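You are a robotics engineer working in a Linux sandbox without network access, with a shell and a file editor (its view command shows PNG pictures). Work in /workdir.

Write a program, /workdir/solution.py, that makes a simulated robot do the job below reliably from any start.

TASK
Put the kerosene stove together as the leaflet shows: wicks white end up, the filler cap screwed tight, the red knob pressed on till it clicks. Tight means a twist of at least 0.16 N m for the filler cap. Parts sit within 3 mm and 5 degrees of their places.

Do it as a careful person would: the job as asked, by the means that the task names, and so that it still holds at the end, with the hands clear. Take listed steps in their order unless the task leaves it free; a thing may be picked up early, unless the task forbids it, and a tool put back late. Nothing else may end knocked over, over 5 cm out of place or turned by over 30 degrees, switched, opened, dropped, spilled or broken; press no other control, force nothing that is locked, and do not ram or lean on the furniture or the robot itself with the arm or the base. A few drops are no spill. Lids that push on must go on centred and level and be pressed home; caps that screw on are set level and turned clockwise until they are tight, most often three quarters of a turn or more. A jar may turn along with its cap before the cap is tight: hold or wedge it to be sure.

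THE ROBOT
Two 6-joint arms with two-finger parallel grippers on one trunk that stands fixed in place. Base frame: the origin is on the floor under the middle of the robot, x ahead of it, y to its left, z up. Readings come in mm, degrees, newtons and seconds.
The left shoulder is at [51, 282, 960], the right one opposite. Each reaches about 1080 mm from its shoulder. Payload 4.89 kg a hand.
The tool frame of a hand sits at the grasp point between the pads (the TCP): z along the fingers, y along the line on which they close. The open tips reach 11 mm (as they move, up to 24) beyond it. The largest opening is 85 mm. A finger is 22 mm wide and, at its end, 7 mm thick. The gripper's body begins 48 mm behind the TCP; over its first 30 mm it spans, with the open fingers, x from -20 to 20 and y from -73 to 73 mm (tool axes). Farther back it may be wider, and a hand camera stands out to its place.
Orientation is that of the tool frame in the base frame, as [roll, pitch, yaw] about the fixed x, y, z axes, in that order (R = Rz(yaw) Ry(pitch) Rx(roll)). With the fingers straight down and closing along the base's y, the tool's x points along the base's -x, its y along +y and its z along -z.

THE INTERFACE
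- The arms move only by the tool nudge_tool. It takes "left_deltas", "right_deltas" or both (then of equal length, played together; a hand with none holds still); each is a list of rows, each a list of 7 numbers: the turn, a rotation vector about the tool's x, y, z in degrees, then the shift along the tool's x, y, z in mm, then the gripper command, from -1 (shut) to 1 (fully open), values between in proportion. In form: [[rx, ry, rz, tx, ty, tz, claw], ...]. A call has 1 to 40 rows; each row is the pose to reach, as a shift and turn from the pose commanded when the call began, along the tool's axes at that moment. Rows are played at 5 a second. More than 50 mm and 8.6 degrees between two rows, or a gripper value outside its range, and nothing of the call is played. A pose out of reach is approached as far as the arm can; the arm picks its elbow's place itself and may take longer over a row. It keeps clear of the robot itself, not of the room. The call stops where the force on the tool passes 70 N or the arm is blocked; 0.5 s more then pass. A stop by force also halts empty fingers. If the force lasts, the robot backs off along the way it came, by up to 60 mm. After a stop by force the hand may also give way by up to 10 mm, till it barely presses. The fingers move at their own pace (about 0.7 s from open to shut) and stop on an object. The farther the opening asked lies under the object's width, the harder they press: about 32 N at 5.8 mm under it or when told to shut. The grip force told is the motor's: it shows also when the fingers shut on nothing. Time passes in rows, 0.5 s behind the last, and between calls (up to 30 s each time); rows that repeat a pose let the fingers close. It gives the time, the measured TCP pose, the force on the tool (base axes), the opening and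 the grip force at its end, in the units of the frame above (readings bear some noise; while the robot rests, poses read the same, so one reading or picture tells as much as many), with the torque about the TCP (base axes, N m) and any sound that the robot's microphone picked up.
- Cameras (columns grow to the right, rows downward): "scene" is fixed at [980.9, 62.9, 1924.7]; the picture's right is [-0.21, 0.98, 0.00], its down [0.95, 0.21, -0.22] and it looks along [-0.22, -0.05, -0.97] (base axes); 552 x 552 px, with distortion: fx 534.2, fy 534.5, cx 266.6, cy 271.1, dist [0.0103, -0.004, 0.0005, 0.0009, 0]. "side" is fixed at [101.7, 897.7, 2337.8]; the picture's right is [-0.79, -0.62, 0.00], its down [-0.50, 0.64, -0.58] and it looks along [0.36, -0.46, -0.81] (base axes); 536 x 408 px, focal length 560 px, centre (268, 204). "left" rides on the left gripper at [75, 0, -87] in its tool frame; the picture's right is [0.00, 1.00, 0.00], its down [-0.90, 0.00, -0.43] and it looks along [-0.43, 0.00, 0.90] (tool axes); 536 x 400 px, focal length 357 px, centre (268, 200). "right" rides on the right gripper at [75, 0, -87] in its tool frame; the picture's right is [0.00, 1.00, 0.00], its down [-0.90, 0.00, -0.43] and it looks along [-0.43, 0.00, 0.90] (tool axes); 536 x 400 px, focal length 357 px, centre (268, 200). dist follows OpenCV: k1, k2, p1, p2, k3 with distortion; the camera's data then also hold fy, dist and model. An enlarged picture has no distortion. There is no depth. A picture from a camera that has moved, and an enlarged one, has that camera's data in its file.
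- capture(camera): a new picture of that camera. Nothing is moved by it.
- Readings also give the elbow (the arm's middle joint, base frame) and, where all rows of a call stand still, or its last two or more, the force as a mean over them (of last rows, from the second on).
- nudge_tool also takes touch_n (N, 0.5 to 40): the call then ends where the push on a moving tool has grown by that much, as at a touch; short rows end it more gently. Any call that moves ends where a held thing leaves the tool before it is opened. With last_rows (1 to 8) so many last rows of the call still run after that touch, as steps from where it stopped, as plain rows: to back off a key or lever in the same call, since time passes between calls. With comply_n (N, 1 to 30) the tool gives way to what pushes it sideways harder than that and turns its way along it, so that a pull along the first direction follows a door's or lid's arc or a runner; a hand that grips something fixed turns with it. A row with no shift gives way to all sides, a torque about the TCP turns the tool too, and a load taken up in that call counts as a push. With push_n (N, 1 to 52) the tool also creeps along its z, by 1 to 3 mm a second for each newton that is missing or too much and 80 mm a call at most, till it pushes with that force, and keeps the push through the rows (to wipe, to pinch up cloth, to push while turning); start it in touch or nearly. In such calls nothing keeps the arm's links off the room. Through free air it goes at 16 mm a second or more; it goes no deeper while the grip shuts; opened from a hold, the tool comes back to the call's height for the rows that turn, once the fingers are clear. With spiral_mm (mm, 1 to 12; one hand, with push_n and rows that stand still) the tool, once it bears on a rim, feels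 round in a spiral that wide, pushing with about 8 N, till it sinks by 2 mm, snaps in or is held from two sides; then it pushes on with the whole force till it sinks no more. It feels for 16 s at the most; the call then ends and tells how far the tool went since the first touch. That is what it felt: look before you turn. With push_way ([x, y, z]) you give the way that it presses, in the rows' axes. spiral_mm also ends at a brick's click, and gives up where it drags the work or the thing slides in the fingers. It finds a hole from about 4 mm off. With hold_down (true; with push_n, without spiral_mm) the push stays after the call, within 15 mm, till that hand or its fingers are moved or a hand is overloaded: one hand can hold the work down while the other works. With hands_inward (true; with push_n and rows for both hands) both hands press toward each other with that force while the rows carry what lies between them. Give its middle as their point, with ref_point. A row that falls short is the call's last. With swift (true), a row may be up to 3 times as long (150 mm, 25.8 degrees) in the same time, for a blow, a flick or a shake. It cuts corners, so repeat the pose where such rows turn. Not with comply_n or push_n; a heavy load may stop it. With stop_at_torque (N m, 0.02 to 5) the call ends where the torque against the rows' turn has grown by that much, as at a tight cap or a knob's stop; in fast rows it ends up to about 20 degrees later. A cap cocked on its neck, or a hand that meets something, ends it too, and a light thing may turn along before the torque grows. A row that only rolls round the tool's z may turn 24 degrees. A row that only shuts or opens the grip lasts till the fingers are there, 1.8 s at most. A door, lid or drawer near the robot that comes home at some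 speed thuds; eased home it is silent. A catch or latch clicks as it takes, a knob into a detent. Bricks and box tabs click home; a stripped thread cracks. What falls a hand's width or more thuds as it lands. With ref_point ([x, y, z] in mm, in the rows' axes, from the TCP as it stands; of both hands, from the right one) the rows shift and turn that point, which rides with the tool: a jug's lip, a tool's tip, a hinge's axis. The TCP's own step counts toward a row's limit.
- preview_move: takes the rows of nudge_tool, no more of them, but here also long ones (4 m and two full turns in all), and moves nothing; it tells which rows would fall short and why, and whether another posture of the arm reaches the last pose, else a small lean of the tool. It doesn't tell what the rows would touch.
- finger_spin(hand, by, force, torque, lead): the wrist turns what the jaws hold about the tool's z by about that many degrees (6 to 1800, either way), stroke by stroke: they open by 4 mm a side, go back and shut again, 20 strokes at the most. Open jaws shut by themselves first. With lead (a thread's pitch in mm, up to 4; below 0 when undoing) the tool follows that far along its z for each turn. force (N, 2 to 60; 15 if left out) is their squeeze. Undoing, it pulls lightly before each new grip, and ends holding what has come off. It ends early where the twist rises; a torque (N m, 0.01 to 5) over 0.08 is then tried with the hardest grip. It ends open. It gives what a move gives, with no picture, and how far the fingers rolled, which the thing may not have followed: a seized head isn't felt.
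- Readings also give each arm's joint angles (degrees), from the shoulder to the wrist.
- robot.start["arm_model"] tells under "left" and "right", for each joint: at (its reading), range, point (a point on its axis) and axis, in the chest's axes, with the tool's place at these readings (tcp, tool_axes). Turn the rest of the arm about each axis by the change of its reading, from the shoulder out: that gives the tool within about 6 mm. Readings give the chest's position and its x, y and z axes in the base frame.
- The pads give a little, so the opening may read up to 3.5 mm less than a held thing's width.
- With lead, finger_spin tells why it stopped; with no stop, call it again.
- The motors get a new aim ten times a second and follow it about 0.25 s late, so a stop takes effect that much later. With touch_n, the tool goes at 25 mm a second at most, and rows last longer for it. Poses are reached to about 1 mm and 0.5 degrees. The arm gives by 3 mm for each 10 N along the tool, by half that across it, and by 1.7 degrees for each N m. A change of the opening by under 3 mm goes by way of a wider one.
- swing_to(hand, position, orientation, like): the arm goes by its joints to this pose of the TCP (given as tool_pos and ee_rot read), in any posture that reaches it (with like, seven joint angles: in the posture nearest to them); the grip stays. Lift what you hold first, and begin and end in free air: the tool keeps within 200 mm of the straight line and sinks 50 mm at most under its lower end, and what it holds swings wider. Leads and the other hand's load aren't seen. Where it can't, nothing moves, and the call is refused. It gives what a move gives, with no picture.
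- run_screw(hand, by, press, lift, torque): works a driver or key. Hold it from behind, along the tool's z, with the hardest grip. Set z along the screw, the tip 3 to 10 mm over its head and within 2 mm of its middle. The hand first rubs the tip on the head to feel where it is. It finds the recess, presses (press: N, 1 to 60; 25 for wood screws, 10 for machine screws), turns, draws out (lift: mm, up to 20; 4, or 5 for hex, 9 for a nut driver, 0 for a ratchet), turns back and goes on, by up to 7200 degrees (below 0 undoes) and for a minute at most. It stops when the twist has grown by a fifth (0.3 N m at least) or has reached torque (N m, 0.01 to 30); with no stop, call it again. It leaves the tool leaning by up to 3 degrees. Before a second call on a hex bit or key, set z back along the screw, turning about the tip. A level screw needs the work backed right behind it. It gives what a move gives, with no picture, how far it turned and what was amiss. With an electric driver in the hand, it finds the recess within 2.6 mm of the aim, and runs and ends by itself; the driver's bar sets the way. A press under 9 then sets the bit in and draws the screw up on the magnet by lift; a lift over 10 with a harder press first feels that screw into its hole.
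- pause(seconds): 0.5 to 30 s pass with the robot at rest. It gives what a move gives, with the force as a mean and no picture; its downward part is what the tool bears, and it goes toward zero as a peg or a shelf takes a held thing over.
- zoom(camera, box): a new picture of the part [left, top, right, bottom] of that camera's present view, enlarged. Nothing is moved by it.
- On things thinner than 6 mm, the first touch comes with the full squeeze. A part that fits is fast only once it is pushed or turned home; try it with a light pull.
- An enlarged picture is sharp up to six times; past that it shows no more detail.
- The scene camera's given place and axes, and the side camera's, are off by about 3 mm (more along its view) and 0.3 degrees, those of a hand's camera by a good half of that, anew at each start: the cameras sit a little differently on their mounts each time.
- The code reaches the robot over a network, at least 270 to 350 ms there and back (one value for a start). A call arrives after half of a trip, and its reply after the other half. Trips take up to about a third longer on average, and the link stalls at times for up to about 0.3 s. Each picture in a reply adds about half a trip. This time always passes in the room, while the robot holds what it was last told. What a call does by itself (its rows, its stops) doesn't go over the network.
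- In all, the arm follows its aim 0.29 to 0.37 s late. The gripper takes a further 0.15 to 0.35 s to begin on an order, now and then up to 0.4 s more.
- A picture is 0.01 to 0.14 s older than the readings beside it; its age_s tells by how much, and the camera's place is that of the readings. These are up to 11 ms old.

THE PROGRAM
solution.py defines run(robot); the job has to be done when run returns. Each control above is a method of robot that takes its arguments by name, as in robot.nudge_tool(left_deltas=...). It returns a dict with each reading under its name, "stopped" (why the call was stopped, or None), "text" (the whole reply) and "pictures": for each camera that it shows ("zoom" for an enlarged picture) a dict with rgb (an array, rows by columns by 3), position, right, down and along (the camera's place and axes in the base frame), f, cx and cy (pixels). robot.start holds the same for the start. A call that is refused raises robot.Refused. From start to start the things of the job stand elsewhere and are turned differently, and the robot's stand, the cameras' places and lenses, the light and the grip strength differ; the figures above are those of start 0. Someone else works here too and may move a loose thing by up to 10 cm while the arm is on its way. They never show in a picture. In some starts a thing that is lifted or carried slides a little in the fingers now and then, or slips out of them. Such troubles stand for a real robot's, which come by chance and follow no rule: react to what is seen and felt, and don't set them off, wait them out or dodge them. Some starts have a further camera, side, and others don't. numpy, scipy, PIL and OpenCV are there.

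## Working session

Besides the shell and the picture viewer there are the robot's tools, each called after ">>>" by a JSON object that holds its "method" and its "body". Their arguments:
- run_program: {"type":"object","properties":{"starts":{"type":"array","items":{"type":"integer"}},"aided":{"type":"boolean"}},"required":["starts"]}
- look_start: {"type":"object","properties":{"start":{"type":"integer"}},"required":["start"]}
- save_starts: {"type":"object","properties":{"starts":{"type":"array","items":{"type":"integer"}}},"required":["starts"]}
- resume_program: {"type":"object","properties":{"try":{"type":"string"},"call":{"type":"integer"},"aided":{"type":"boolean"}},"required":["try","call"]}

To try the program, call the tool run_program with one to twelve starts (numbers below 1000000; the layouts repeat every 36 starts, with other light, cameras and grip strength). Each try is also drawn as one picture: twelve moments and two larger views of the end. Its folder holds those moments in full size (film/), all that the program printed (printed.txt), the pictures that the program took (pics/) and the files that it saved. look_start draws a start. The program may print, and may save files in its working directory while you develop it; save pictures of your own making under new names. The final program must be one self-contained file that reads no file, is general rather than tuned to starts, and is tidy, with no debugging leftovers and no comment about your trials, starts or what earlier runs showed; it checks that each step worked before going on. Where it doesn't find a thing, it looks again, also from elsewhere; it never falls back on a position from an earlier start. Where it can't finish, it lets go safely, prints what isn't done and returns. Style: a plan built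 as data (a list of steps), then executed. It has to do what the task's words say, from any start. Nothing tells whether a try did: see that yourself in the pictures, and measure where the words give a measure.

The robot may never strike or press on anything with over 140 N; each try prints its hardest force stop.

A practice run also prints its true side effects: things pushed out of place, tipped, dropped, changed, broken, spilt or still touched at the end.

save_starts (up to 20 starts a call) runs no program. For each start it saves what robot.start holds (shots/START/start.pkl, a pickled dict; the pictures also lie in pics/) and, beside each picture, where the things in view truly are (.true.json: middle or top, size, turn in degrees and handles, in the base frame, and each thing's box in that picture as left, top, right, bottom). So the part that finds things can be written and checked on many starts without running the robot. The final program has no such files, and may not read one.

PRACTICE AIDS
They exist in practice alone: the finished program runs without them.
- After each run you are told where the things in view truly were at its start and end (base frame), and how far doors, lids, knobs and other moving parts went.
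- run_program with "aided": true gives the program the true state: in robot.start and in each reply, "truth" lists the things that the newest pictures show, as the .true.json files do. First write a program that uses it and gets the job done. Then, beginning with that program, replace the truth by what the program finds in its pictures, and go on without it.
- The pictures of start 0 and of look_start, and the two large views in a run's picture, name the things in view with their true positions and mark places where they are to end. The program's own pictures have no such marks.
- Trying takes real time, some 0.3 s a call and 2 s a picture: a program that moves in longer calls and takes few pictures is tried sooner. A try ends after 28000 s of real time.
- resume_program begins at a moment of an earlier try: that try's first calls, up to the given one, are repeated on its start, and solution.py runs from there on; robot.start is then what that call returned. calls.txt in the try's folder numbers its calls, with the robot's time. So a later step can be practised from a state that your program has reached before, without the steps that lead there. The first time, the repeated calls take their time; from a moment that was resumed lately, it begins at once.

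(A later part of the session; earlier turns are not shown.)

```bash
cd /workdir; cat src/p3_arm.py
```

```text
# ------------------------------------------------------------------------------------- the arms

CAMERA_MOUNT = Pose(np.array([75.0, 0.0, -87.0]),
                    np.array([[0, 1, 0], [-0.9025, 0, -0.4306], [-0.4306, 0, 0.9025]]).T)
PICTURE = np.array([536.0, 400.0])
FOCAL = 357.4
FELL_SHORT = 'it fell short of its aim'


def tool_axes(heading, tilt=0.0):
    """Fingers down but leaning towards the heading, the camera on the side they lean away from."""
    return rotation(heading * UP) @ rotation([0, -tilt, 0]) @ np.diag([-1.0, 1.0, -1.0])


def heading_of(tool):
    return wrap(bearing(tool.R[:, 1]) - 90)


def between(start, goal, share):
    """A tool pose on the way from one to another; the wrist never takes the way round the back."""
    turn = heading_of(goal) - heading_of(start)
    straight = start.towards(Pose(goal.p, rotation(-turn * UP) @ goal.R), share)
    return Pose(straight.p, rotation(share * turn * UP) @ straight.R)


def strides(start, goal, step):
    """How many rows it takes from one tool pose to another, at so many mm a row."""
    return max(np.linalg.norm(goal.p - start.p) / step, np.linalg.norm(rotation_vector(start.R.T @ goal.R)) / 7.5)


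def zoom_box(pixels, size, limit):
    """The part of a picture to enlarge so that it shows these pixels; None if that gains little."""
    low, high = np.clip([pixels.min(0) - 10, pixels.max(0) + 10], 0, size)
    zoom = min(limit, (size / np.maximum(high - low, 1)).min())
    corner = np.clip((low + high - size / zoom) / 2, 0, size - size / zoom)
    return [int(v) for v in (*corner, *(corner + size / zoom))] if zoom > 1.2 else None


def photograph(robot, camera, box=None):
    if box:
        return robot.zoom(camera=camera, box=box)['pictures']['zoom']
    return robot.capture(camera=camera)['pictures'][camera]


def tip_reach(gap):
    """How far the finger tips stand out beyond the tool's grasp point."""
    return float(np.interp(gap, [30, 56, 85], [24, 20, 11]))


def hand_bodies(gap):
    """The hand as convex bodies in its own frame: two pads, two links, the palm, then the rest."""
    half, tip = gap / 2, tip_reach(gap)
    pad = [(half, tip), (half + 7, tip), (half + 7, tip - 6), (half + 14, tip - 13),
           (half + 14, tip - 39), (half, tip - 39)]
    link = [(half + 3, tip - 39), (half + 14, tip - 36), (half + 30, tip - 46),
            (max(63, half + 31), -68), (35, -80), (8, -60)]

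    def box(y, low, high):
        return [(-y, low), (y, low), (y, high), (-y, high)]

    sections = [(np.multiply(shape, (side, 1)), (-width, width))
                for shape, width in ((pad, 11), (link, 19)) for side in (1, -1)]
    sections += [(box(30, -80, -48), (-20, 20)), (box(38, -300, -78), (-38, 38)),
                 (box(16, -120, -80), (66, 101)), (box(12, -126, -100), (38, 66)),
                 (box(20, -124, -82), (-54, -28))]
    return [np.array([[(x, y, z) for y, z in shape] for x in xs], float) for shape, xs in sections]


@lru_cache(maxsize=None)
def hand_points(gap):
    """Points on the hand's surface: those of the pads, and all the others."""
    clouds = []
    for near, far in hand_bodies(gap):
        rim = np.vstack([np.linspace(a, b, int(np.linalg.norm(b - a) / 9) + 1, False)
                         for a, b in zip(near, np.roll(near, 1, 0))])
        depth = far[0] - near[0]
        clouds.append(np.vstack([rim + share * depth for share in np.linspace(0, 1, 4)]))
    return np.vstack(clouds[:2]), np.vstack(clouds[2:])


class Arm:
    """One arm: where it is, where it was told to be, and what it holds."""

    def __init__(self, robot, name):
        self.robot, self.name, self.side = robot, name, 1 if name == 'left' else -1
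        self.base, self.side_room = np.array([60.0, 420.0 * self.side, 960.0]), SIDE_ROOM
        self.read(robot.start)
        self.aim, self.gap = self.pose, min(self.opening, 85.0)
        self.biases, self.bias = [], np.zeros(3)
        self.mount_error, self.calibrated = Pose(ORIGIN), False
        self.load, self.reply = None, None

    def read(self, reply):
        angles = reply[f'{self.name}_ee_rot']
        self.pose = Pose(np.array(reply[f'{self.name}_tool_pos'], float),
                         Rotation.from_euler('xyz', angles, degrees=True).as_matrix())
        self.force = np.array(reply[f'{self.name}_force'], float)
        self.opening = float(reply[f'{self.name}_finger_gap'])
        return reply

    def wrist(self, tool):
        """For a tool pose: the heading of the arm's plane, and where the two wrist joints lie."""
        outer = tool([0, 0, -242])
        offset = np.degrees(np.arcsin(min(134 / flat(outer - self.base), 1)))
        heading = bearing(outer - self.base) + self.side * offset
        return heading, outer - 100 * unit(np.cross(tool.R[:, 2], polar(1.0, heading + 90))), outer

    def spare(self, tool):
        """How much of its reach the arm has left with that tool pose."""
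        heading, inner, _ = self.wrist(tool)
        return 817 - np.hypot((inner - self.base) @ polar(1.0, heading), inner[2] - self.base[2])

    def twist(self, tool):
        """How far the last joint is turned from its middle with that tool pose."""
        heading, inner, outer = self.wrist(tool)
        joint = np.degrees(np.arccos(np.clip(unit(inner - outer) @ tool.R[:, 0], -1, 1)))
        return max(joint, abs(heading_of(tool) - heading))

    def wrist_points(self, tool):
        """Points on the underside of the wrist."""
        heading, inner, outer = self.wrist(tool)
        underside = np.vstack([circle(15, -55)[::5], circle(50, -30)[::4]])
        joints = (outer, *(inner + polar(out * self.side, heading + 90) for out in (0, 75, 150)))
        return np.vstack([joint + underside for joint in joints])

    def overhang(self, tool):
        """How far hand and wrist stand out beyond the room to their side with that tool pose."""
        points = np.vstack([tool(hand_points(85)[1][::7]), self.wrist_points(tool)])
        return (self.side * points[:, 1]).max() - self.side_room

    def drawn_in(self, tool):
        return tool.shifted([0, -self.side * max(self.overhang(tool), 0), 0])

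    def raised(self, tool, level):
        """The tool pose lifted to that level, or as near to it as the arm reaches."""
        lifts = np.linspace(max(level - tool.p[2], 0), 0, 16)
        return tool.shifted(next((z for z in lifts if self.spare(tool.shifted(z * UP)) > 5), 0) * UP)

    def move(self, *poses, gap=None, step=35.0, rest=1, **guards):
        """Goes through the poses in straight lines. Tells why it stopped early, if it did."""
        self.gap = self.gap if gap is None else gap
        path, setbacks = [self.aim], 0
        for pose in poses:
            start = path[-1]
            count = int(np.ceil(strides(start, pose, step)))
            path += [start.towards(pose, (k + 1) / count) for k in range(count)]
        path = path[1:] + [path[-1]] * max(rest, len(path) == 1)
        while path:
            stopped = self.play(path[:40], guards)
            if not stopped:
                path = path[40:]
            elif setbacks < 2 and ('left the tool' in stopped or stopped == FELL_SHORT):
                # Word of a slip may come a call late, and a hand that fell short may yet get there.
                path, setbacks = path[np.argmin([strides(self.aim, pose, step) for pose in path]):], setbacks + 1
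            else:
                return stopped
        return None

    def play(self, path, guards):
        steps = [self.aim.inverse() @ pose for pose in path]
        rows = [[*map(float, rotation_vector(step.R)), *map(float, step.p), self.gap / 42.5 - 1]
                for step in steps]
        self.reply = self.read(self.robot.nudge_tool(**{f'{self.name}_deltas': rows}, **guards))
        travelled, stopped = np.linalg.norm(path[-1].p - self.aim.p), self.reply['stopped']
        if not stopped and 'push_n' not in guards and flat(self.pose.p - path[-1].p) > 8:
            stopped, self.aim = FELL_SHORT, self.pose
        elif stopped and list(guards) == ['touch_n'] and 'left the tool' not in stopped:
            way = path[-1].p - self.aim.p
            share = np.clip((self.pose.p - self.aim.p) @ way / max(way @ way, 1e-6), 0, 1)
            self.aim = self.aim.towards(path[-1], share)
        elif stopped or 'push_n' in guards:
            self.aim = self.pose
        elif travelled > 20 and np.linalg.norm(self.force) < 1.8:
            self.aim = path[-1].towards(self.pose, 0.3)
        else:
            self.aim = path[-1]
        if self.load and self.opening < 0.5 * self.load.kind.grip.width:
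            thing = self.release()
            thing.lost = True
            raise Trouble(f'the {thing.kind.name} slipped out of the fingers')
        return stopped

    def release(self):
        """Notes that the load is no longer in the hand."""
        thing, self.load = self.load, None
        thing.note(thing.pose, None)
        return thing

    def go(self, *poses, **options):
        """Moves where nothing is expected to be in the way."""
        stopped = self.move(*poses, **options)
        if stopped:
            raise Trouble(f'the {self.name} hand was stopped on its way: {stopped}')

    def rise(self, by, **options):
        return self.move(self.aim.shifted(by * UP), **options)

    def spin(self, by, **options):
        """Turns what is held along a thread. Tells how far, and whether the torque asked for was reached."""
        lead = 1.5 if by > 0 else -1.5
        self.reply = self.read(self.robot.finger_spin(hand=self.name, by=by, force=20, lead=lead, **options))
        self.aim, self.gap = self.pose, self.opening
        rolled = re.search(r'rolled: (-?[\d.]+)', self.reply['text'])
        return float(rolled[1]) if rolled else by, 'torque asked' in self.reply['text']

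    def hears(self, *sounds):
        return any(sound in self.reply['text'] for sound in sounds)

    def correct(self, target):
        """Moves by as much as the tool is off the target, whatever its load makes it sag."""
        turn = target.R @ self.pose.R.T
        self.go(Pose(self.aim.p + target.p - self.pose.p, turn @ self.aim.R), step=8)

    def look(self, points=None):
        """A picture from the hand's camera, enlarged to these points if any are given."""
        box = None
        if points is not None:
            local = (self.pose @ CAMERA_MOUNT).inverse()(points)
            box = zoom_box(PICTURE / 2 + FOCAL * local[:, :2] / np.maximum(local[:, 2:], 30), PICTURE, 4)
        view = View(photograph(self.robot, self.name, box), self)
        if not self.calibrated:
            self.biases.append(view.told.p - self.pose(CAMERA_MOUNT.p))
            self.bias = np.mean(self.biases, 0)
        self.pose = view.told.shifted(-self.bias) @ CAMERA_MOUNT.inverse()
        view.hide(self.bodies()[:5])
        return view

    def bodies(self):
        return [self.pose(body.reshape(-1, 3)) for body in hand_bodies(self.opening)]

    def viewpoint(self, point, distance, offset, tilt):
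        """The tool pose that faces the camera to a point, as nearly from that side and lean as it can."""
        options = []
        for turn in range(-80, 81, 5):
            for lean in range(tilt, 51, 5):
                axes = tool_axes(bearing(point - self.base) + turn, lean)
                tool = Pose(point - axes @ CAMERA_MOUNT([0, 0, distance]), axes)
                lack = max(15 - self.spare(tool), 0) + max(self.overhang(tool), 0)
                options.append((10 * lack + abs(turn - offset) + 1.2 * (lean - tilt), tool))
        return min(options, key=lambda option: option[0])[1]

    def parking(self):
        return Pose(np.array([400.0, 330.0 * self.side, 1040.0]), tool_axes(0))


# ------------------------------------------------------------------------------ planning a grasp

def holds(thing, tilts):
    """Tool poses, in the part's frame, that hold it. A part that is upside down is held by its foot."""
    kind, grip = thing.kind, thing.kind.grip
    end = kind.reversed(Pose(ORIGIN)) if thing.pose.lean > 135 else Pose(ORIGIN)
    for tilt in tilts:
        sine, cosine = np.sin(np.radians(abs(tilt))), np.cos(np.radians(tilt))
        ahead, height = grip.ahead, max(grip.tips, grip.floor + 1 + 11 * sine)
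        if grip.aside:
            # A wall is pinched only so deep that the links behind the pads pass over its rim.
            depth = min(kind.height - height, 42 * cosine - 20 * sine - 3)
            if depth < 3:
                continue
            ahead, height = (depth + 11 * sine) * sine / cosine / 2, kind.height - depth
        elif lies(thing.pose):
            # The corners of the pads stay above what it lies on.
            ahead = min(8, 0.8 * kind.radius - 11 * cosine)
        elif height > grip.tips:
            # A low part is gripped near the lower corner of the pads.
            ahead = max(ahead, 11 * sine * cosine)
        axes = tool_axes(0, tilt)
        for aside in {grip.aside, -grip.aside}:
            tips = np.array([ahead if tilt >= 0 else -ahead, aside, height])
            yield tilt, end @ Pose(tips - tip_reach(grip.width) * axes[:, 2], axes)


def lies(pose):
    return pose.lean > 70


def way_off(pose, tool):
    """The direction in which the fingers come off a part in that pose."""
    axis = pose.R[:, 2] if pose.R[:, 2] @ tool.R[:, 2] < 0.3 else -pose.R[:, 2]
    return unit(UP + axis) if axis[2] < 0.94 else UP


def equals(kind, pose):
    """The poses of a part that differ only by a turn that does not matter to a grip or a seat."""
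    first = bearing(pose.R[2]) if pose.lean > 10 and not kind.symmetry else 0
    return [pose @ standing(ORIGIN, first + yaw) for yaw in range(0, 360, 90 if kind is RING else 10)]


class Clutter:
    """What the hand has to keep clear of."""

    def __init__(self, things):
        self.solids = [(thing, thing.pose, solid, solid.summit(thing.pose))
                       for thing in things for solid in thing.kind.solids]

    def crowding(self, arm, tool, gap, target):
        """A cost for all that the hand comes near to. Only the pads may be at the target or graze a thing."""
        pads, others = (tool(points) for points in hand_points(gap))
        others = np.vstack([others, arm.wrist_points(tool)])
        rooms = [(3 * (others[:, 2].min() - TABLE), 0), (-arm.overhang(tool), 0)]
        for thing, pose, solid, top in self.solids:
            for points, least in [(others, 0), (pads, -4)][:1 if thing is target else 2]:
                points = points[points[:, 2] < top + 4]
                if len(points):
                    rooms.append((solid.clearance(pose.inverse()(points)).min(), least))
        rooms, least = np.array(rooms).T
        return (1.5 * np.maximum(10 - rooms, 0) + 40 * (rooms < 1) + 200 * (rooms < least)).sum()

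    def headroom(self, points, margin):
        """How far these points have to rise to pass over everything within the margin."""
        needs = [TABLE + 12 - points[:, 2].min()]
        for _, pose, solid, top in self.solids:
            low = points[points[:, 2] < top + 150]
            over = low[solid.beside(low, pose) < margin]
            if len(over):
                needs.append(top + 14 - over[:, 2].min())
        return max(needs)

    def best_tool(self, arm, frames, hold, gap, target, lift):
        """Of these equal poses of a part, the one that the arm holds best: (cost, tool pose)."""
        options = []
        for tool in (frame @ hold for frame in frames):
            if tool.lean > 118 and abs(heading_of(tool)) < 165:
                spare = min(arm.spare(tool.shifted(by)) for by in (ORIGIN, lift * UP, -40 * tool.R[:, 2]))
                twist = arm.twist(tool)
                if spare > 3 and twist < 150:
                    strain = 0.08 * twist + 0.3 * max(twist - 60, 0) + 0.4 * max(25 - spare, 0)
                    options.append((strain + 300 * max(abs(tool.R[2, 1]) - 0.09, 0), tool))
        best = (np.inf, None)
        for cost, tool in sorted(options, key=lambda option: option[0]):
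            if cost < best[0]:
                best = min(best, (cost + self.crowding(arm, tool, gap, target), tool), key=lambda o: o[0])
        return best
```

```bash
cd /workdir; cat src/p4_bench.py
```

```text
# ------------------------------------------------------------------------- knowing what is where

class Bench:
    """The arms and the things on the table: getting about among them, and seeing where they are."""
    LOOSE = (TANK, SHIELD, RING, WICK_BLOCK, POST_BLOCK, KNOB, CAP, SPREADER, OUTER, INNER)
    STORES = {WICK_BLOCK: (WICK, WICK_STORE), POST_BLOCK: (POST, POST_STORE)}

    def __init__(self, robot):
        self.robot = robot
        self.arms = [Arm(robot, 'left'), Arm(robot, 'right')]
        self.whole_scene = View(robot.start['pictures']['scene'])
        self.edge, self.scene_error, self.doubted = None, np.zeros(3), set()
        self.things = [Thing(kind) for kind in self.LOOSE]
        self.tank = self.things[0]
        for block in self.things[:]:
            kind, places = self.STORES.get(block.kind, (None, []))
            self.things += [Thing(kind, standing(place), block) for place in places]

    def other(self, arm):
        return self.arms[arm is self.arms[0]]

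    def nearest_arm(self, point):
        return min(self.arms, key=lambda arm: flat(point - arm.base))

    def placed(self, but=None):
        """The things whose place is known and that are not in a hand."""
        return [thing for thing in self.things if thing.known
                and not any(each.held or each is but for each in filter(None, (thing, thing.on)))]

    def fitted(self):
        return {thing.kind for thing in self.things if thing.on is self.tank}

    def seat_pose(self, seat):
        return self.tank.pose @ standing(seat.place)

    # -- getting about

    def travel(self, arm, goal, gap=None):
        """Goes up and across until it is over the goal, high over all that stands near the way."""
        other, start, gap = self.other(arm), arm.aim, gap or arm.gap
        count = 2 + int(max(strides(start, goal, 30), abs(heading_of(goal) - heading_of(start)) / 7))
        way = [start, *(arm.drawn_in(between(start, goal, share)) for share in np.linspace(0, 1, count)[1:])]
        hand = line(ORIGIN, -240 * UP, 3)
        room = cdist(np.vstack([pose(hand) for pose in way[count // 2:]])[:, :2], other.pose(hand)[:, :2]).min()
        if not other.load and (room < 175 or arm.side * (goal.p[1] - other.pose.p[1]) < 100):
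            self.park(other)
        points = np.vstack(hand_points(round(arm.opening if arm.load else max(gap, arm.gap))))
        if arm.load:
            points = np.vstack([points, arm.load.place(arm.load.kind.points())])
        clutter = Clutter(self.placed())
        level = max(pose.p[2] + clutter.headroom(pose(points), 120) for pose in way)
        if any(thing.lost for thing in self.things):
            level = max(level, TABLE + 280)
        way = [arm.raised(pose, level) for pose in way]
        if any(clutter.headroom(pose(points), 6) > 11 for pose in way[2:-2]):
            raise Trouble(f'the {arm.name} hand does not reach high enough')
        if way[0].p[2] > start.p[2] + 2:
            arm.go(way[0], step=30, rest=0)
        arm.go(*way[1:], gap=gap, step=32 if arm.load else 48)

    def descend(self, arm, goal):
        """Comes down slowly, ready to stop at a touch."""
        if np.linalg.norm(goal.p - arm.aim.p) > 1:
            arm.go(goal, step=5, touch_n=4)

    def park(self, arm):
        if flat(arm.aim.p - arm.parking().p) > 20:
            self.travel(arm, arm.parking())

    def clear_hands(self):
        for arm in self.arms:
            self.park(arm)

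    def watch(self, arm):
        """Takes the idle hand to where its camera sees the stove from the side, clear of the other."""
        other = self.other(arm)
        busy = np.vstack([other.pose(np.vstack(hand_points(round(other.opening)))), other.wrist_points(other.pose)])
        busy = np.vstack([busy + z * UP for z in (0, -60, -120)])
        for distance in range(450, 800, 50):
            axes = tool_axes(-60 * arm.side, 33)
            goal = Pose(self.tank.pose.p + 150 * UP - axes @ CAMERA_MOUNT([0, 0, distance]), axes)
            if cdist(busy, goal(hand_points(85)[0])).min() > 50:
                break
        if np.linalg.norm(arm.aim.p - goal.p) > 25:
            self.travel(arm, goal, gap=85)
        self.confirm(self.tank, [self.look(arm, self.tank.points())])

    # -- taking pictures

    def look(self, arm, points=None):
        view = arm.look(points)
        view.hide(self.other(arm).bodies())
        return view

    def look_down(self, points, offset=0, tilt=-15):
        """A picture of these points, taken from high up by the nearer hand."""
        middle = points.mean(0)
        arm = self.nearest_arm(middle)
        self.travel(arm, arm.viewpoint(middle, 380, offset, tilt), gap=85)
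        return self.look(arm, points)

    def look_from_afar(self, points=None):
        """A picture from the fixed camera, enlarged to these points if any are given."""
        self.clear_hands()
        box = None if points is None else zoom_box(self.whole_scene.project(points), self.whole_scene.size, 6)
        view = View(photograph(self.robot, 'scene', box))
        view.told = view.told.shifted(-self.scene_error)
        return view

    # -- measuring

    def match(self, thing, views):
        others = [other for other in self.things
                  if other.known and other is not thing and flat(other.pose.p - thing.pose.p) < 400]
        return Match(thing.kind, views, others)

    def measure(self, thing, views, needed=0.45):
        """Notes where exactly a thing is. Tells whether it was seen."""
        match, pose = self.match(thing, views), thing.pose
        if thing.held:
            pose = match.fit_free(pose, thing.on.pose([0, 0, 15]))
        elif thing.on is self.tank:
            pose = match.fit_free(pose, pose.p)
        elif thing.on:
            pose = match.fit_stored(pose)
        elif thing.stands:
            pose = match.best(*(match.fit_standing(on_table(pose), reach) for reach in (1.5, 12)))
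            if thing is self.tank and not views[0].arm and INNER not in self.fitted():
                pose = match.fit_turn(pose)
            if views[0].arm and match.hollow_foot(thing.kind.reversed(pose)) > 0.15:
                pose = thing.kind.reversed(pose)
        elif len(views) == 1:
            pose = match.fit_across(pose)
        else:
            return self.make_out(thing, pose, views)
        seen = match.support(pose) > needed
        if seen:
            thing.note(pose, thing.on)
        return seen

    def make_out(self, thing, pose, views):
        """Notes how a thing lies, near that pose and either way round. Tells whether it was seen."""
        kind = thing.kind
        match = Match(kind, views, [other for other in self.placed(but=thing) if flat(other.pose.p - pose.p) < 400])
        fits = [match.right_way_round(pose)]
        while len(fits) < 4 and match.support(fits[-1]) < 0.75:
            fits.append(match.right_way_round(match.roam(fits[-1:])))
        pose = max(fits, key=match.likelihood)
        sunk = pose(kind.points())[:, 2].min() < TABLE - 4
        covered = match.extent(pose) < 0.55 * Match(kind, views).extent(pose)
        if sunk or covered or match.support(pose) < 0.6 or (kind is WICK and match.brass_end(pose) < 0.3):
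            return False
        thing.on, thing.place, thing.lost = None, pose, False
        return True

    def confirm(self, thing, views):
        if not self.measure(thing, views):
            thing.lost = not thing.held
            raise Trouble(f'the {thing.kind.name} is not where it was expected')

    def check_neighbours(self, target, view):
        """Makes sure that nothing near the target has been moved, as far as the picture shows."""
        for thing in self.placed(but=target.on or target):
            if thing.stands and thing not in self.doubted and thing.room(target.pose.p) < 220:
                match = self.match(thing, [view])
                if match.extent(thing.pose) > 30 and match.support(match.fit_standing(thing.pose, 9)) < 0.35:
                    self.doubted.add(thing)
                    raise Trouble(f'the {thing.kind.name} seems to have been moved')

    def calibrate(self, arm):
        """Finds how the hand's camera sits on its mount, from several views of the tank."""
        first, matches, poses = not any(each.calibrated for each in self.arms), [], []
        self.park(self.other(arm))
        for height, *stand in ((100, 300, 0, 0), (100, 215, -50, 0), (100, 195, 0, 25), (100, 215, 50, 0),
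                               (150, 450, -60 * arm.side - bearing(self.tank.pose.p - arm.base), 33)):
            self.travel(arm, arm.viewpoint(self.tank.pose.p + height * UP, *stand), gap=85)
            match = self.match(self.tank, [self.look(arm, self.tank.pose(circle(124, 100)))])
            guess, reach = (on_table(poses[0]), 12) if poses else (self.tank.pose, 27)
            # Until the camera is calibrated, the table may seem higher or lower than it is.
            pose = match.best(*(match.fit_standing(guess.shifted(z * UP), reach) for z in (0, -4, 4, -8, 8)))
            poses.append(match.refine(pose, (3, 3, 3, 0.5, 0.5, 2), pose.p + 100 * UP))
            matches.append(match)
            if match.support(poses[-1]) < 0.5:
                self.tank.lost = True
                raise Trouble('the tank is not where it was expected')
        start, amounts = on_table(poses[0]), np.zeros(9)

        def apply(x):
            arm.mount_error = Pose(3 * x[:3], rotation(0.3 * x[3:6]))
            return moved(start, np.array([*(10 * x[6:8]), 0, 0, 0, 2 * x[8]]), start.p)

        for reach in (1.0, 0.8, 0.6):
            sightings = [seen for match, pose in zip(matches, poses) for seen in match.sightings(pose, reach)]
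            amounts = least_squares(lambda x: np.append(Match.misses(apply(x), sightings), 0.7 * x),
                                    amounts, loss='soft_l1' if reach == 1 else 'cauchy', f_scale=0.4).x
            poses = [apply(amounts)] * len(matches)
        if min(match.support(poses[0]) for match in matches) < 0.6:
            arm.mount_error = Pose(ORIGIN)
            raise Trouble('the views of the tank do not agree')
        arm.calibrated = True
        if first:
            self.scene_error = self.tank.pose.p - poses[0].p
            for thing in self.placed():
                if thing.on is None:
                    thing.place = thing.place.shifted(-self.scene_error)
        self.tank.place = poses[0]

    def calibrate_cameras(self):
        for arm in self.arms:
            if not arm.calibrated:
                self.calibrate(arm)

    # -- finding

    def is_at(self, thing, on, place, look):
        """Tells whether the views that look gives show a thing at that place, and notes it if so."""
        before = thing.on, thing.place
        thing.on, thing.place, thing.lost = on, place, False
        if not self.measure(thing, look(thing.points()), needed=0.55):
            thing.on, thing.place, thing.lost = *before, True
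        return not thing.lost

    def survey(self):
        """Checks in the fixed camera all that should stand on the table, and seeks what is missing."""
        def look(points):
            return [self.look_from_afar(np.vstack([points - 15, points + 15]))]

        survey = Survey(self.look_from_afar())
        self.edge = survey.edge
        loose = [thing for thing in self.things if thing.kind in self.LOOSE and (thing.lost or thing.stands)]
        for thing in loose:
            if not thing.lost:
                self.is_at(thing, None, thing.place, look)
        for thing in loose:
            others = [other for other in self.placed() if other.on is None]
            for pose in survey.guesses(thing.kind, others) if thing.lost else ():
                if self.is_at(thing, None, self.as_before(thing, pose), look):
                    break
        for thing in self.things:
            if thing.lost:
                self.seek(thing)
            for arm in self.arms:
                arm.side_room = max(arm.side_room, arm.side * thing.middle[1] + WALL_GAP)

    def as_before(self, thing, pose):
        """A pose found from afar, turned as the thing was before where its looks do not tell."""
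        if thing.place is None:
            return pose
        if thing is self.tank:
            return standing(pose.p, thing.place.yaw)
        if thing.kind.symmetry == 180 and abs(wrap(pose.yaw - thing.place.yaw)) > 90:
            return pose @ standing(ORIGIN, 180)
        return pose

    def close_views(self, thing, points):
        """Pictures of these points of a thing from the sides on which the other things cover them least."""
        def covered(stand):
            eye = self.nearest_arm(middle).viewpoint(middle, 380, *stand)(CAMERA_MOUNT.p)
            return round(np.any([other.covers(eye, points, 0) for other in self.placed(but=thing)], 0).mean(), 1)

        middle, count = points.mean(0), 3 if all(arm.calibrated for arm in self.arms) else 1
        stands = sorted([(0, -15), (-45, 10), (45, 10), (-75, -10), (75, -10), (-80, 20), (80, 20)], key=covered)
        return [self.look_down(np.vstack([points - 25, points + 25]), *stand) for stand in stands[:count]]

    def seek(self, thing):
        """Finds a lost thing: where it came from, on its seat, or else however and wherever it lies."""
        def unaware(points):
            thing.lost = True
            views = self.close_views(thing, points)
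            thing.lost = False
            return views

        near = thing.pose.p if thing.place else np.array([self.edge + 250, 0, TABLE])
        places = [thing.source] if thing.source else []
        if thing.place and (thing.on or thing.stands):
            places.append((thing.on, thing.place))
        if thing.seat and flat(self.seat_pose(thing.seat).p - near) < 60:
            places.append((self.tank, standing(thing.seat.place)))
        if any(self.is_at(thing, on, place, unaware) for on, place in places):
            return
        tiles = [np.array([x, y, TABLE])
                 for x in np.arange(self.edge + 55, 1200, TILE) for y in np.arange(-600, 601, TILE)]
        tiles.sort(key=lambda tile: flat(tile - near))
        rounds = [(self.look_from_afar, tiles[:9]), (self.look_down, tiles[:9]), (self.look_from_afar, tiles[9:25]),
                  (self.look_from_afar, tiles[25:]), (self.look_down, tiles[9:25])]
        for look, some in rounds:
            leads = sorted((self.lead(thing, look, tile) for tile in some), key=lambda lead: -lead[0])
            if any(score > 0.3 and self.follow(thing, pose, eye) for score, pose, eye in leads[:3]):
                return
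        raise Missing(f'the {thing.kind.name} is not found')

    def lead(self, thing, look, tile):
        """What looks most like a thing in this tile of the table: its score, its pose and the eye."""
        kind, reach = thing.kind, TILE / 2 + thing.kind.size
        view = look(tile + np.vstack([circle(1.3 * reach, z) for z in (0, 90)]))
        match, eye, step = Match(kind, [view]), view.camera.p, np.clip(np.degrees(3 / kind.size), 3, 15)
        alike, fits = [other for other in self.placed() if abs(other.kind.radius - kind.radius) < 2.5], []
        for place in (tile, tile + 75 * UP):
            motions = lattice(x=(TILE / 2 + 4, 2), y=(TILE / 2 + 4, 2))
            for other in alike:
                motions = motions[~other.covers(eye, eye + 1.5 * (place + motions[:, :3] - eye), 3)]
            poses = [standing(place, yaw) for yaw in np.arange(0, kind.symmetry or 1, step)]
            if not kind.symmetry:
                poses += [kind.lying(place, heading) for heading in np.arange(0, 360, step)]
            fits += [match.search([pose], motions, place, 1.2) for pose in poses]
        fits.sort(key=lambda pose: -match.merit(pose, 1.2))
        near = lattice(x=(2, 1), y=(2, 1), rz=(step / 2, step / 4))
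        fits = [match.search([pose], near, pose(kind.middle), 1.2) for pose in fits[:12]]
        scores = [match.merit(pose, 1.2) + (kind is WICK) * np.clip(match.brass_end(pose), 0, 0.3) for pose in fits]
        return max(scores), fits[np.argmax(scores)], eye

    def follow(self, thing, pose, eye):
        """Tells whether a lead, which may be off along the ray from its eye, is the thing itself."""
        kind, middle = thing.kind, pose(thing.kind.middle)
        ray = (middle - eye) / (middle - eye)[2]
        poses = [pose.shifted(z * ray) for z in np.arange(0, 130, 15.0) + TABLE - pose(kind.points())[:, 2].min()]
        views = self.close_views(thing, np.vstack([each(kind.points()) for each in (poses[0], poses[-1])]))
        pitches = (0, -20, 20, -40, 40, -60, 60) if lies(pose) else (0,)
        poses = [kind.turned(each, rotation(pitch * pose.R[:, 1])) for each in poses for pitch in pitches]
        return self.make_out(thing, Match(kind, views).roam(poses), views)
```

```bash
cd /workdir; cat src/p2_sight.py
```

```text
# ------------------------------------------------------------------------------------- pictures

class View:
    """One picture and the camera that took it."""

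    def __init__(self, picture, arm=None):
        self.rgb, self.arm = picture['rgb'], arm
        u, _, vt = np.linalg.svd(np.array([picture['right'], picture['down'], picture['along']]).T)
        self.told = Pose(np.array(picture['position'], float), u @ vt)
        self.focal = np.array([picture['f'], picture.get('fy', picture['f'])])
        self.centre = np.array([picture['cx'], picture['cy']]) - 0.5
        self.distortion = picture.get('dist')
        self.size = np.array(self.rgb.shape[1::-1])
        self.hidden = np.zeros(self.rgb.shape[:2], np.uint8)
        self.tones = cv2.GaussianBlur(np.sqrt(self.rgb.astype(np.float32) + 4) * 16, (0, 0), 0.7)
        self.slack = 0.35 if arm and arm.calibrated else 0.8        # how far an outline may be off
        self.fields = {}

    @property
    def camera(self):
        return self.told.shifted(-self.arm.bias) @ self.arm.mount_error if self.arm else self.told

    def project(self, points, camera=None):
        camera = camera or self.camera
        local = (points - camera.p) @ camera.R
        xy = local[..., :2] / np.maximum(local[..., 2:], 1.0)
        if self.distortion is not None:
            k1, k2, p1, p2, k3 = self.distortion
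            x, y = np.moveaxis(np.clip(xy, -1.5, 1.5), -1, 0)
            r2 = x * x + y * y
            gain = 1 + r2 * (k1 + r2 * (k2 + r2 * k3))
            xy = np.stack([x * gain + 2 * p1 * x * y + p2 * (r2 + 2 * x * x),
                           y * gain + p1 * (r2 + 2 * y * y) + 2 * p2 * x * y], -1)
        return self.centre + self.focal * xy

    def scale(self, point):
        """Pixels to the mm at that point."""
        return self.focal[0] / np.linalg.norm(point - self.told.p)

    def at(self, image, pixels):
        spot = np.clip(np.round(pixels).astype(int), 0, self.size - 1)
        return image[spot[..., 1], spot[..., 0]]

    def shows(self, pixels):
        return np.all((pixels > 3) & (pixels < self.size - 4), -1) & (self.at(self.hidden, pixels) == 0)

    def hide(self, bodies):
        """Marks what these convex bodies cover."""
        for corners in bodies:
            if self.camera.inverse()(corners)[:, 2].min() > 20:
                hull = cv2.convexHull(self.project(corners).astype(np.int32))
                cv2.fillConvexPoly(self.hidden, hull, 1)
                cv2.polylines(self.hidden, [hull], True, 1, 5)

    def edge_field(self, blur):
        """For each pixel a complex number: twice the angle of its edge, near 1 in size if clear."""
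        blur = max(round(2 * blur) / 2, 0.5)
        if blur not in self.fields:
            tones = cv2.GaussianBlur(self.tones, (0, 0), blur)
            gx, gy = (cv2.Sobel(tones, cv2.CV_32F, *order, scale=0.125) for order in ((1, 0), (0, 1)))
            edges = ((gx + 1j * gy) ** 2).sum(-1) / ((gx ** 2 + gy ** 2).sum(-1) + 16 / (1 + blur ** 2))
            edges[[0, -1]] = edges[:, [0, -1]] = 0
            self.fields[blur] = edges
        return np.where(self.hidden, 0, self.fields[blur])

    def nearest_edges(self, pixels, normals, reach):
        """Offsets along the normals to the clearest edges within reach, and which were found."""
        steps = np.arange(-reach - 1, reach + 1.01, 0.25)
        rays = pixels[:, None] + steps[:, None] * normals[:, None]
        tones = np.stack([map_coordinates(self.tones[..., channel], [rays[..., 1], rays[..., 0]],
                                          order=1, mode='nearest') for channel in range(3)], -1)
        slope, steps = np.linalg.norm(tones[:, 4:] - tones[:, :-4], axis=-1), steps[2:-2]
        peak = (slope[:, 1:-1] >= slope[:, :-2]) & (slope[:, 1:-1] > slope[:, 2:])
        merit = peak * slope[:, 1:-1] * np.exp(-(steps[1:-1] / reach) ** 2)
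        best, rows = merit.argmax(1) + 1, np.arange(len(pixels))
        before, top, after = (slope[rows, best + k] for k in (-1, 0, 1))
        offsets = steps[best] + 0.125 * (before - after) / np.minimum(before - 2 * top + after, -1e-6)
        return offsets, (merit.max(1) > 0) & (top > 2.5)


def moved(pose, motion, pivot):
    """The pose after a shift (first three) and a turn about the pivot (last three)."""
    turn = rotation(motion[3:])
    return Pose(pivot + turn @ (pose.p - pivot) + motion[:3], turn @ pose.R)


def lattice(**ranges):
    """All motions on a grid, from (reach, step) for any of x, y, z, rx, ry, rz."""
    axes = [np.arange(-reach, reach + step / 2, step)
            for reach, step in (ranges.get(name, (0, 1)) for name in ('x', 'y', 'z', 'rx', 'ry', 'rz'))]
    return np.stack(np.meshgrid(*axes, indexing='ij'), -1).reshape(-1, 6)


def shifts(frame, **ranges):
    """All shifts on a grid along the axes of a frame."""
    return lattice(**ranges) @ np.kron(np.eye(2), frame.R.T)


class Match:
    """Lays the outline of a part over pictures of it, in which other things may cover it."""

    def __init__(self, kind, views, others=()):
        self.kind, self.views, self.others = kind, views, others

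    def traces(self, pose):
        """For each view: the outline's visible points, their pixels and their normals there."""
        for view in self.views:
            eye = view.camera.p
            curves = self.kind.outline(pose.inverse()(eye))
            if not curves:
                continue
            points = np.vstack(curves)
            ahead = points + 0.1 * unit(np.vstack([np.gradient(curve, axis=0) for curve in curves]))
            pixels = view.project(pose(points))
            normals = unit(view.project(pose(ahead)) - pixels)[:, ::-1] * [1, -1]
            seen = view.shows(pixels) & ~Thing(self.kind, pose).covers(eye, pose(points), -1.0)
            for other in self.others:
                seen &= ~other.covers(eye, pose(points), 0.8)
            if seen.sum() > 5:
                yield view, points[seen], pixels[seen], normals[seen]

    def scores(self, pose, motions, pivot, tolerance):
        """For each motion, how well the moved outline lies on edges (up to 1)."""
        turns, total, count = rotation(motions[:, 3:]).transpose(0, 2, 1), np.zeros(len(motions)), 0
        for view, points, _, normals in self.traces(pose):
            edges = view.edge_field(tolerance * view.scale(pose.p))
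            for some in (slice(k, k + 500) for k in range(0, len(motions), 500)):
                places = (pose(points) - pivot) @ turns[some] + (pivot + motions[some, None, :3])
                total[some] += (view.at(edges, view.project(places)) @ (normals @ [1, -1j]) ** 2).real
            count += len(points)
        return total / max(count, 20)

    def search(self, poses, motions, pivot, tolerance):
        """The best that the motions make of any of the poses."""
        scores = np.array([self.scores(pose, motions, pivot, tolerance) for pose in poses])
        start, motion = np.unravel_index(scores.argmax(), scores.shape)
        return moved(poses[start], motions[motion], pivot)

    def merit(self, pose, tolerance):
        return self.scores(pose, lattice(), pose.p, tolerance)[0]

    def roam(self, poses):
        """The best that a random search, narrowing in rounds, makes of any of the poses."""
        kind, random = self.kind, np.random.default_rng(0)
        turn = np.degrees(1 / max(kind.size, 30))
        for spread, keep in ((8.0, 16), (4.0, 8), (2.0, 4), (1.0, 1)):
            motions = np.vstack([np.zeros(6), random.normal(0, spread * np.repeat([1, turn], 3), (3000, 6))])
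            tolerance = 0.4 + spread / 4
            poses = [self.search([pose], motions, pose(kind.middle), tolerance) for pose in poses]
            poses = sorted(poses, key=lambda pose: -self.merit(pose, tolerance))[:keep]
        return poses[0]

    def tint(self, tint, points):
        """How strong a tint is at these points."""
        return np.mean([np.median(np.log(view.at(view.tones, view.project(points))) @ tint) for view in self.views])

    def extent(self, pose):
        """How many points of the outline are in sight."""
        return sum(len(points) for _, points, _, _ in self.traces(pose))

    def sightings(self, pose, reach):
        """The edges found within so many mm of the outline."""
        found = []
        for view, points, pixels, normals in self.traces(pose):
            offsets, good = view.nearest_edges(pixels, normals, max(1.5, reach * view.scale(pose.p)))
            found.append((view, points[good], (pixels + offsets[:, None] * normals)[good], normals[good]))
        return found

    @staticmethod
    def misses(pose, sightings):
        return np.concatenate([np.zeros(0)] + [((view.project(pose(points)) - pixels) * normals).sum(1)
                                               for view, points, pixels, normals in sightings])

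    def refine(self, pose, freedom, pivot, reaches=(2.0, 1.0, 0.6)):
        """Fits the pose; freedom tells how far it may be off in each of the six motions."""
        basis = np.diag(np.array(freedom, float))
        basis = basis[basis.any(1)]
        amounts = np.zeros(len(basis))
        for reach in reaches:
            sightings = self.sightings(moved(pose, amounts @ basis, pivot), reach)
            amounts = least_squares(
                lambda x: np.append(self.misses(moved(pose, x @ basis, pivot), sightings), 0.7 * x),
                amounts, loss='cauchy', f_scale=max(reach, 0.5), max_nfev=15).x
        return moved(pose, amounts @ basis, pivot)

    def support(self, pose):
        """The share of the visible outline that lies on an edge of the right direction."""
        hits = []
        for view, _, pixels, normals in self.traces(pose):
            slack = max(0.8, view.slack * view.scale(pose.p))
            offsets, good = view.nearest_edges(pixels, normals, 2 * slack)
            edges = view.at(view.edge_field(0.8), pixels + offsets[:, None] * normals)
            aligned = (edges * (normals @ [1, -1j]) ** 2).real > 0.6 * np.abs(edges)
            hits += list(good & aligned & (np.abs(offsets) < slack))
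        return sum(hits) / max(len(hits), 20)

    def fit_standing(self, pose, reach, turns=(0,)):
        """Fits a thing that stands flat on the table, up to so far from where it is expected."""
        turn, poses = 4 if self.kind.symmetry else 0, [pose @ standing(ORIGIN, yaw) for yaw in turns]
        pose = self.search(poses, lattice(x=(reach, 1.5), y=(reach, 1.5), rz=(turn, 1)), pose.p, 1.0)
        pose = self.search([pose], lattice(x=(3, 0.5), y=(3, 0.5), rz=(turn / 4, 0.5)), pose.p, 0.4)
        return self.refine(pose, (3, 3, 0, 0, 0, turn / 2), pose.p, (1.5, 1.0, 0.6))

    def fit_turn(self, pose):
        """Fits the tank's turn: its sockets tell it but for quarter turns; spindle and neck are not green."""
        def likelihood(option):
            green = sum(self.tint(GREEN, option(circle(5, 83, place))) for place in (SPINDLE, NECK))
            return self.support(option) - 0.1 * green

        pose = self.fit_standing(pose, 3, range(0, 90, 6))
        quarters = [pose @ standing(ORIGIN, yaw) for yaw in range(0, 360, 90)]
        return self.fit_standing(max(quarters, key=likelihood), 1.5)

    def fit_stored(self, pose):
        """Fits a wick or a post that leans in its hole."""
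        lean = np.degrees(6 / self.kind.height)
        pose = self.search([pose], lattice(rx=(lean, lean / 8), ry=(lean, lean / 8)), pose.p, 0.7)
        return self.refine(pose, (0.5, 0.5, 0, 2, 2, 0), pose.p, (1.2, 0.6))

    def best(self, *poses):
        """The pose that lies best on the edges; the first one unless another is clearly better."""
        return poses[np.argmax([self.support(pose) + 0.03 * (pose is poses[0]) for pose in poses])]

    def polish(self, pose, pivot):
        """Fits all freedoms from near by. A rod is also tried along its length, which its flanks do not tell."""
        freedom = (3, 3, 3, 3, 3, 2 if self.kind.symmetry or pose.lean > 20 else 0)
        pose = self.refine(pose, freedom, pivot, (1.5, 0.8, 0.5))
        if self.kind not in RODS:
            return pose
        along = self.search([pose], shifts(pose, z=(20, 0.5)), pivot, 0.5)
        return self.best(pose, self.refine(along, freedom, pivot, (0.8, 0.5)))

    def fit_across(self, pose):
        """Fits a part to a single picture, which tells little of its distance if it is thin."""
        pose = self.search([pose], shifts(self.views[0].camera, x=(3, 0.5), y=(3, 0.5)), pose.p, 0.5)
        freedom = np.repeat([self.kind.radius / 25, 0.3], 3)
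        return self.refine(pose, freedom, pose(self.kind.middle), (1.2, 0.8))

    def fit_free(self, pose, pivot):
        """Fits all freedoms of a part. If it is not near the pose, it may have slid, swung or rolled."""
        lean = np.degrees(1.5 / max(self.kind.height, self.kind.radius, 30))
        fit = self.polish(pose, pivot)
        if self.support(fit) < 0.72:
            motions = lattice(x=(3, 1.5), y=(3, 1.5), z=(12, 1.5), rx=(5 * lean, lean), ry=(5 * lean, lean))
            fit = self.best(fit, self.polish(self.search([pose], motions, pivot, 1.0), pivot))
        if self.support(fit) < 0.62:
            lower = [pose.shifted(-z * UP) for z in np.linspace(0, min(self.kind.size, 30), 6)]
            fit = self.best(fit, self.polish(self.roam([fit, *lower]), pivot))
        return fit

    def brass_end(self, pose):
        """How much more like brass a wick's foot looks than its top."""
        return self.tint(BRASS, pose(line(3 * UP, 10 * UP))) - self.tint(BRASS, pose(line(32 * UP, 39 * UP)))

    def hollow_foot(self, pose):
        """How clearly the hole in a part's foot is seen (up to 0.5) or missed (-0.5); 0 if it faces away."""
        rim, shares = Kind('hole', [], lambda eye: hollow(eye, self.kind.bore)), []
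        for view in self.views if self.kind.bore else ():
            match = Match(rim, [view], self.others)
            if match.extent(pose) >= 20:
                fit = match.search([pose], shifts(pose, x=(1.5, 0.5), y=(1.5, 0.5)), pose.p, 0.3)
                shares.append(match.support(match.refine(fit, (1, 1, 1, 0, 0, 0), pose.p, (0.6,))))
        return np.mean(shares or 0.5) - 0.5

    def likelihood(self, pose):
        """How well a pose suits the pictures, with what tells the part's ends apart."""
        if self.kind in TUBES:
            return self.support(pose) + 0.5 * np.sign(pose.R[2, 2] - 0.3 * pose.R[0, 2])
        if self.kind is WICK:
            return self.support(pose) + min(self.brass_end(pose), 0.3)
        ends = self.hollow_foot(pose) - self.hollow_foot(self.kind.reversed(pose))
        return self.support(pose) + ends + 0.1 * pose.R[2, 2]

    def right_way_round(self, pose):
        """Fits a part both ways round, and tells which end is its top."""
        options = (pose, self.kind.reversed(pose))
        return max((self.polish(option, option(self.kind.middle)) for option in options), key=self.likelihood)


class Survey:
    """The table as a picture shows it from above, for finding things by their tints."""
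    STEP, BORDER = 2.0, 70

    def __init__(self, view):
        self.view, self.layers = view, {}
        self.logs = np.log(view.rgb.astype(np.float32) + 6)
        self.xs, self.ys = np.arange(420, 1320, self.STEP), np.arange(-860, 800, self.STEP)
        self.grid = np.stack(np.meshgrid(self.xs, self.ys, TABLE, indexing='ij'), -1)[:, :, 0]
        top = self.rectified(0)
        middle = (np.abs(self.grid[..., 0] - 870) < 200) & (np.abs(self.grid[..., 1]) < 480)
        self.colour = np.nanmedian(top[middle], 0)
        self.edge = max(self.near_edge(top[:, np.abs(self.ys - y) < 200]) for y in (-200, 200))

    def rectified(self, z):
        pixels = self.view.project(self.grid + z * UP).astype(np.float32)
        return cv2.remap(self.logs, pixels[..., 0], pixels[..., 1], cv2.INTER_LINEAR,
                         borderValue=(np.nan,) * 3)

    def near_edge(self, strip):
        """Where the dark floor gives way to the table."""
        rise = np.nan_to_num(strip[4:, :, 1] - strip[:-4, :, 1])
        return self.xs[2:-2][np.median(rise, 1)[self.xs[2:-2] < 800].argmax()]

    def layer(self, tint, z):
        """How strong the tint is at that height, and how much the colour there is the table's."""
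        if (tuple(tint), z) not in self.layers:
            logs = np.nan_to_num(self.rectified(z) - self.colour)
            cast = np.hypot(0.6 * (logs[..., 0] - logs[..., 1]), logs[..., 1] - logs[..., 2])
            bare = np.clip(1.7 - cast / 0.1, 0.4, 1) if tint is not GREEN else np.ones_like(cast)
            self.layers[tuple(tint), z] = logs @ tint.astype(np.float32), bare
        return self.layers[tuple(tint), z]

    def tint_scores(self, kind, yaw, cells):
        """How well the probes of a kind stand out from the table, for each of the cells."""
        def shifted(image, offset):
            steps = np.round(turn @ offset / self.STEP).astype(int)
            return image[tuple(slice(c.start + k, c.stop + k, c.step) for c, k in zip(cells, steps))]

        total, turn = 0, rotation(yaw * UP)
        for tint, point, beside in kind.probes:
            own, best = shifted(self.layer(tint, point[2])[0], point), -0.5
            for spot in beside:
                other, bare = (shifted(image, spot) for image in self.layer(tint, spot[2]))
                best = np.maximum(best, np.minimum(own - other, 1) * bare)
            total = total + best
        return total / len(kind.probes)

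    def candidates(self, kind, others, count):
        """The best places for such a thing on the table, clear of the others, with their scores."""
        whole = [slice(self.BORDER, len(axis) - self.BORDER, 2) for axis in (self.xs, self.ys)]
        places = self.grid[tuple(whole)]
        yaws = np.linspace(0, kind.symmetry, 18 if kind.symmetry == 180 else 1, False)
        score = np.max([self.tint_scores(kind, yaw, whole) for yaw in yaws], 0)
        score[places[..., 0] < self.edge] = -1
        for other in others:
            score[other.room(places) < 0.7 * kind.solids[0].outer] = -1
        for _ in range(count):
            cell = np.unravel_index(score.argmax(), score.shape)
            score[flat(places - places[cell]) < 40] = -1
            near = [slice(c.start + 2 * k - 2, c.start + 2 * k + 3) for c, k in zip(whole, cell)]
            yaws = np.arange(0, kind.symmetry or 1, 3.0)
            fine = np.array([self.tint_scores(kind, yaw, near) for yaw in yaws])
            weights = np.exp((fine - fine.max()) / 0.02)
            place = np.average(self.grid[tuple(near)].reshape(-1, 3), 0, weights.sum(0).ravel())
            yield float(fine.max()), standing(place, yaws[weights.sum((1, 2)).argmax()])

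    def guesses(self, kind, others):
        """Likely places for such a thing, the best first. Tubes have little colour, so outlines count too."""
        found = list(self.candidates(kind, others, 30 if kind is INNER else 8 if kind in TUBES else 2))
        if kind in TUBES:
            match, around = Match(kind, [self.view]), lattice(x=(32, 2), y=(32, 2))
            fits = [(score, match.search([pose], around, pose.p, 1.5)) for score, pose in found]
            found = [(min(score, 0.46), pose) for score, pose in found[:1]]
            found += [(min(score + 0.3, match.merit(pose, 1.5)), pose) for score, pose in fits
                      if all(other.room(pose.p) > 0.7 * kind.radius for other in others)]
        return [pose for score, pose in sorted(found, key=lambda entry: -entry[0])[:5] if score > 0.45]
```

```bash
cd /workdir; cat dev/lt.sh; cat dev/near.py; ls runs | tail -12; dev/lt.sh 41_10 "no way to grip" "met something" 220 | tail -40
```

```text
#!/bin/bash
# lt.sh RUN_START from to   (e.g. 18_2)
r=${1%_*}; s=${1#*_}
sed -n "/$2/,/$3/p" /workdir/runs/$(printf %03d $r)_start$s/log.txt | sed -E "s/\{'touch_n': ([0-9.]+)\}/T\1/; s/ +/ /g; s/\[ /[/g" | uniq | cut -c1-${4:-220}

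CTX['dump'] = True
def setup(job, kind):
    rng = CTX['rng']
    t = next(t for t in job.things if t.kind is kind and t.on)
    tank = job.tank.pose
    for a in rng.permutation(np.arange(75, 290, 5)):
        place = tank.p + polar(170, a); goal = kind.lying(place, a + rng.choice([90, -90]) + rng.uniform(-8, 8))
        end = tank.p + polar(42, a)
        others = [o for o in job.placed(but=job.tank) if o.on is None]
        if place[0] < job.edge + 45 or min(o.room(place) for o in others) < kind.size + 35 or min(o.room(end) for o in others) < 135: continue
        if (job.plan_grasp(t, goal, ALL_TILTS, 60) or [0])[0] is job.nearest_arm(t.middle): break
    else:
        raise Missing('no setup')
    arm = job.grasp(t, goal, ALL_TILTS, 60); job.draw_out(arm); job.put(arm, None, goal)
    CTX['t'] = t
def push(job, kind):
    t = CTX['t']; tank = job.tank.pose
    job.confirm(t, job.close_views(t, t.points()))
    way = (t.middle - tank.p) * [1, 1, 0]
    job.slide_tank(standing(tank.p + unit(way) * (flat(way) - 125 - kind.radius - CTX['rng'].uniform(0, 5)), tank.yaw))
    for o in job.things:
        if o.kind is kind and o is not t: o.seat = 'other'
    t.lost, t.source = True, None
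    job.survey()
    print('setup', t.middle, 'R', flat(t.middle - job.tank.pose.p).round(1), 'at', round(bearing(t.middle - job.tank.pose.p)))
wrapm('drag', lambda j, r, t: print('dragged', t.middle, 'R', flat(t.middle - j.tank.pose.p).round(1)))
_run0 = _run
def _run(robot):
    CTX['rng'] = np.random.default_rng(int(abs(robot.start['left_tool_pos'][0]) * 10))
    kind = POST if CTX['rng'].random() < 0.4 else WICK
    step = next(s for s in PLAN if s.arguments and s.arguments[0].kind is kind)
    PLAN[3:] = [Step('setup', setup, (kind,)), Step('push', push, (kind,)), step, PLAN[-1]]
    _run0(robot)
Job.TRIES = 4
040_start10
040_start3
040_start4
040_start6
041_start10
041_start12
041_start13
041_start2
041_start3
041_start4
041_start6
041_start9
put wick 1 in: there is no way to grip the wick
 150r t490 n11 [400.3 -329.7 1041.2] F[0.1 1.1 0.3] g84.9/0 
 see tank [69] 0.91/565 [812.5 -70.6 740.0 lean 0.0 yaw 171.2]
 see tank [69] 0.87/565 [812.5 -70.6 740.0 lean 0.0 yaw -98.8]
 see tank [69] 0.87/565 [812.5 -70.6 740.0 lean 0.0 yaw -8.8]
 see tank [69] 0.88/565 [812.5 -70.6 740.0 lean 0.0 yaw 81.2]
 see tank [69] 0.91/565 [812.5 -70.6 740.0 lean 0.0 yaw 171.2]
 see heat shield [70] 0.99/132 [960.3 -307.4 740.0 lean 0.0 yaw 0.0]
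 see pan support [71] 0.91/218 [883.6 260.5 740.0 lean 0.0 yaw 13.1]
 see wick block [72] 1.00/44 [679.6 -306.1 740.0 lean 0.0 yaw 100.0]
 see post block [73] 0.97/39 [694.1 253.1 740.0 lean 0.0 yaw 90.3]
 see red knob [74] 0.94/49 [736.4 -463.4 740.0 lean 0.0 yaw 0.0]
 see filler cap [75] 0.87/52 [659.7 7.4 740.0 lean 0.0 yaw 0.0]
 see flame spreader [76] 0.95/97 [820.7 -244.5 740.0 lean 0.0 yaw 0.0]
 see outer chimney [77] 0.92/132 [951.3 -497.8 740.0 lean 0.0 yaw 0.0]
 see inner chimney [78] 0.90/112 [820.9 -404.4 740.0 lean 0.0 yaw 0.0]
 162r t516 n12 [643.8 -153.1 1012.2] F[0.3 0.4 -0.1] g84.9/0 
 164r t520 n8 [538.3 -99.7 980.4] F[0.1 0.4 -0.5] g84.9/0 
 166r t524 n14 [615.6 -269.3 981.5] F[0. -0.4 0.2] g84.9/0 
 see wick [79, 80, 81] 0.84/156 [642.5 -137.3 745.0 lean 91.9 yaw 75.4]
 see wick [79, 80, 81] 0.84/156 [642.5 -137.3 745.0 lean 91.9 yaw 74.7]
 see wick [79, 80, 81] 0.84/156 [642.5 -137.3 745.0 lean 91.9 yaw 75.4]
 see wick [79, 80, 81] 0.70/168 [681.6 -153.4 744.0 lean 89.4 yaw -110.4]
 see wick [79, 80, 81] 0.70/168 [681.4 -153.3 743.9 lean 89.2 yaw -109.9]
 see wick [79, 80, 81] 0.70/168 [681.6 -153.4 744.0 lean 89.4 yaw -110.4]
 see wick [79, 80, 81] 0.84/156 [642.5 -137.3 745.0 lean 91.9 yaw 75.4]
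 168r t531 n15 [690.9 -164.7 888.1] F[-0.6 0.1 -0.5] g22.5/0 
 see wick [82] 0.75/52 [642.5 -137.3 744.9 lean 92.0 yaw 74.9]
 see tank [82] 0.87/240 [813.1 -70.7 740.0 lean 0.0 yaw 171.4]
 see filler cap [82] 0.94/31 [659.7 6.4 740.0 lean 0.0 yaw 0.0]
 170r t537 n21 [690.3 -165.2 789. ] F[0.9 0.3 0.2] g22.5/0 T4 
 see wick [83] 0.92/52 [642.9 -137.4 743.9 lean 92.0 yaw 75.5]
 see tank [83] 0.69/36 [813.7 -70.6 740.0 lean 0.0 yaw 169.7]
 172r t539 n2 [690.4 -164.2 788. ] F[0. -0.2 0.2] g22.5/0 T4 
 173r t542 n9 [670.3 -156.5 768.5] F[0.4 0.8 0.4] g21.8/0 T4 TOUCH@9
 174r t544 n4 [689.4 -164.4 788.4] F[-0.1 -0.3 1. ] g22.5/0 
put wick 1 in: the fingers met something above the wick
```

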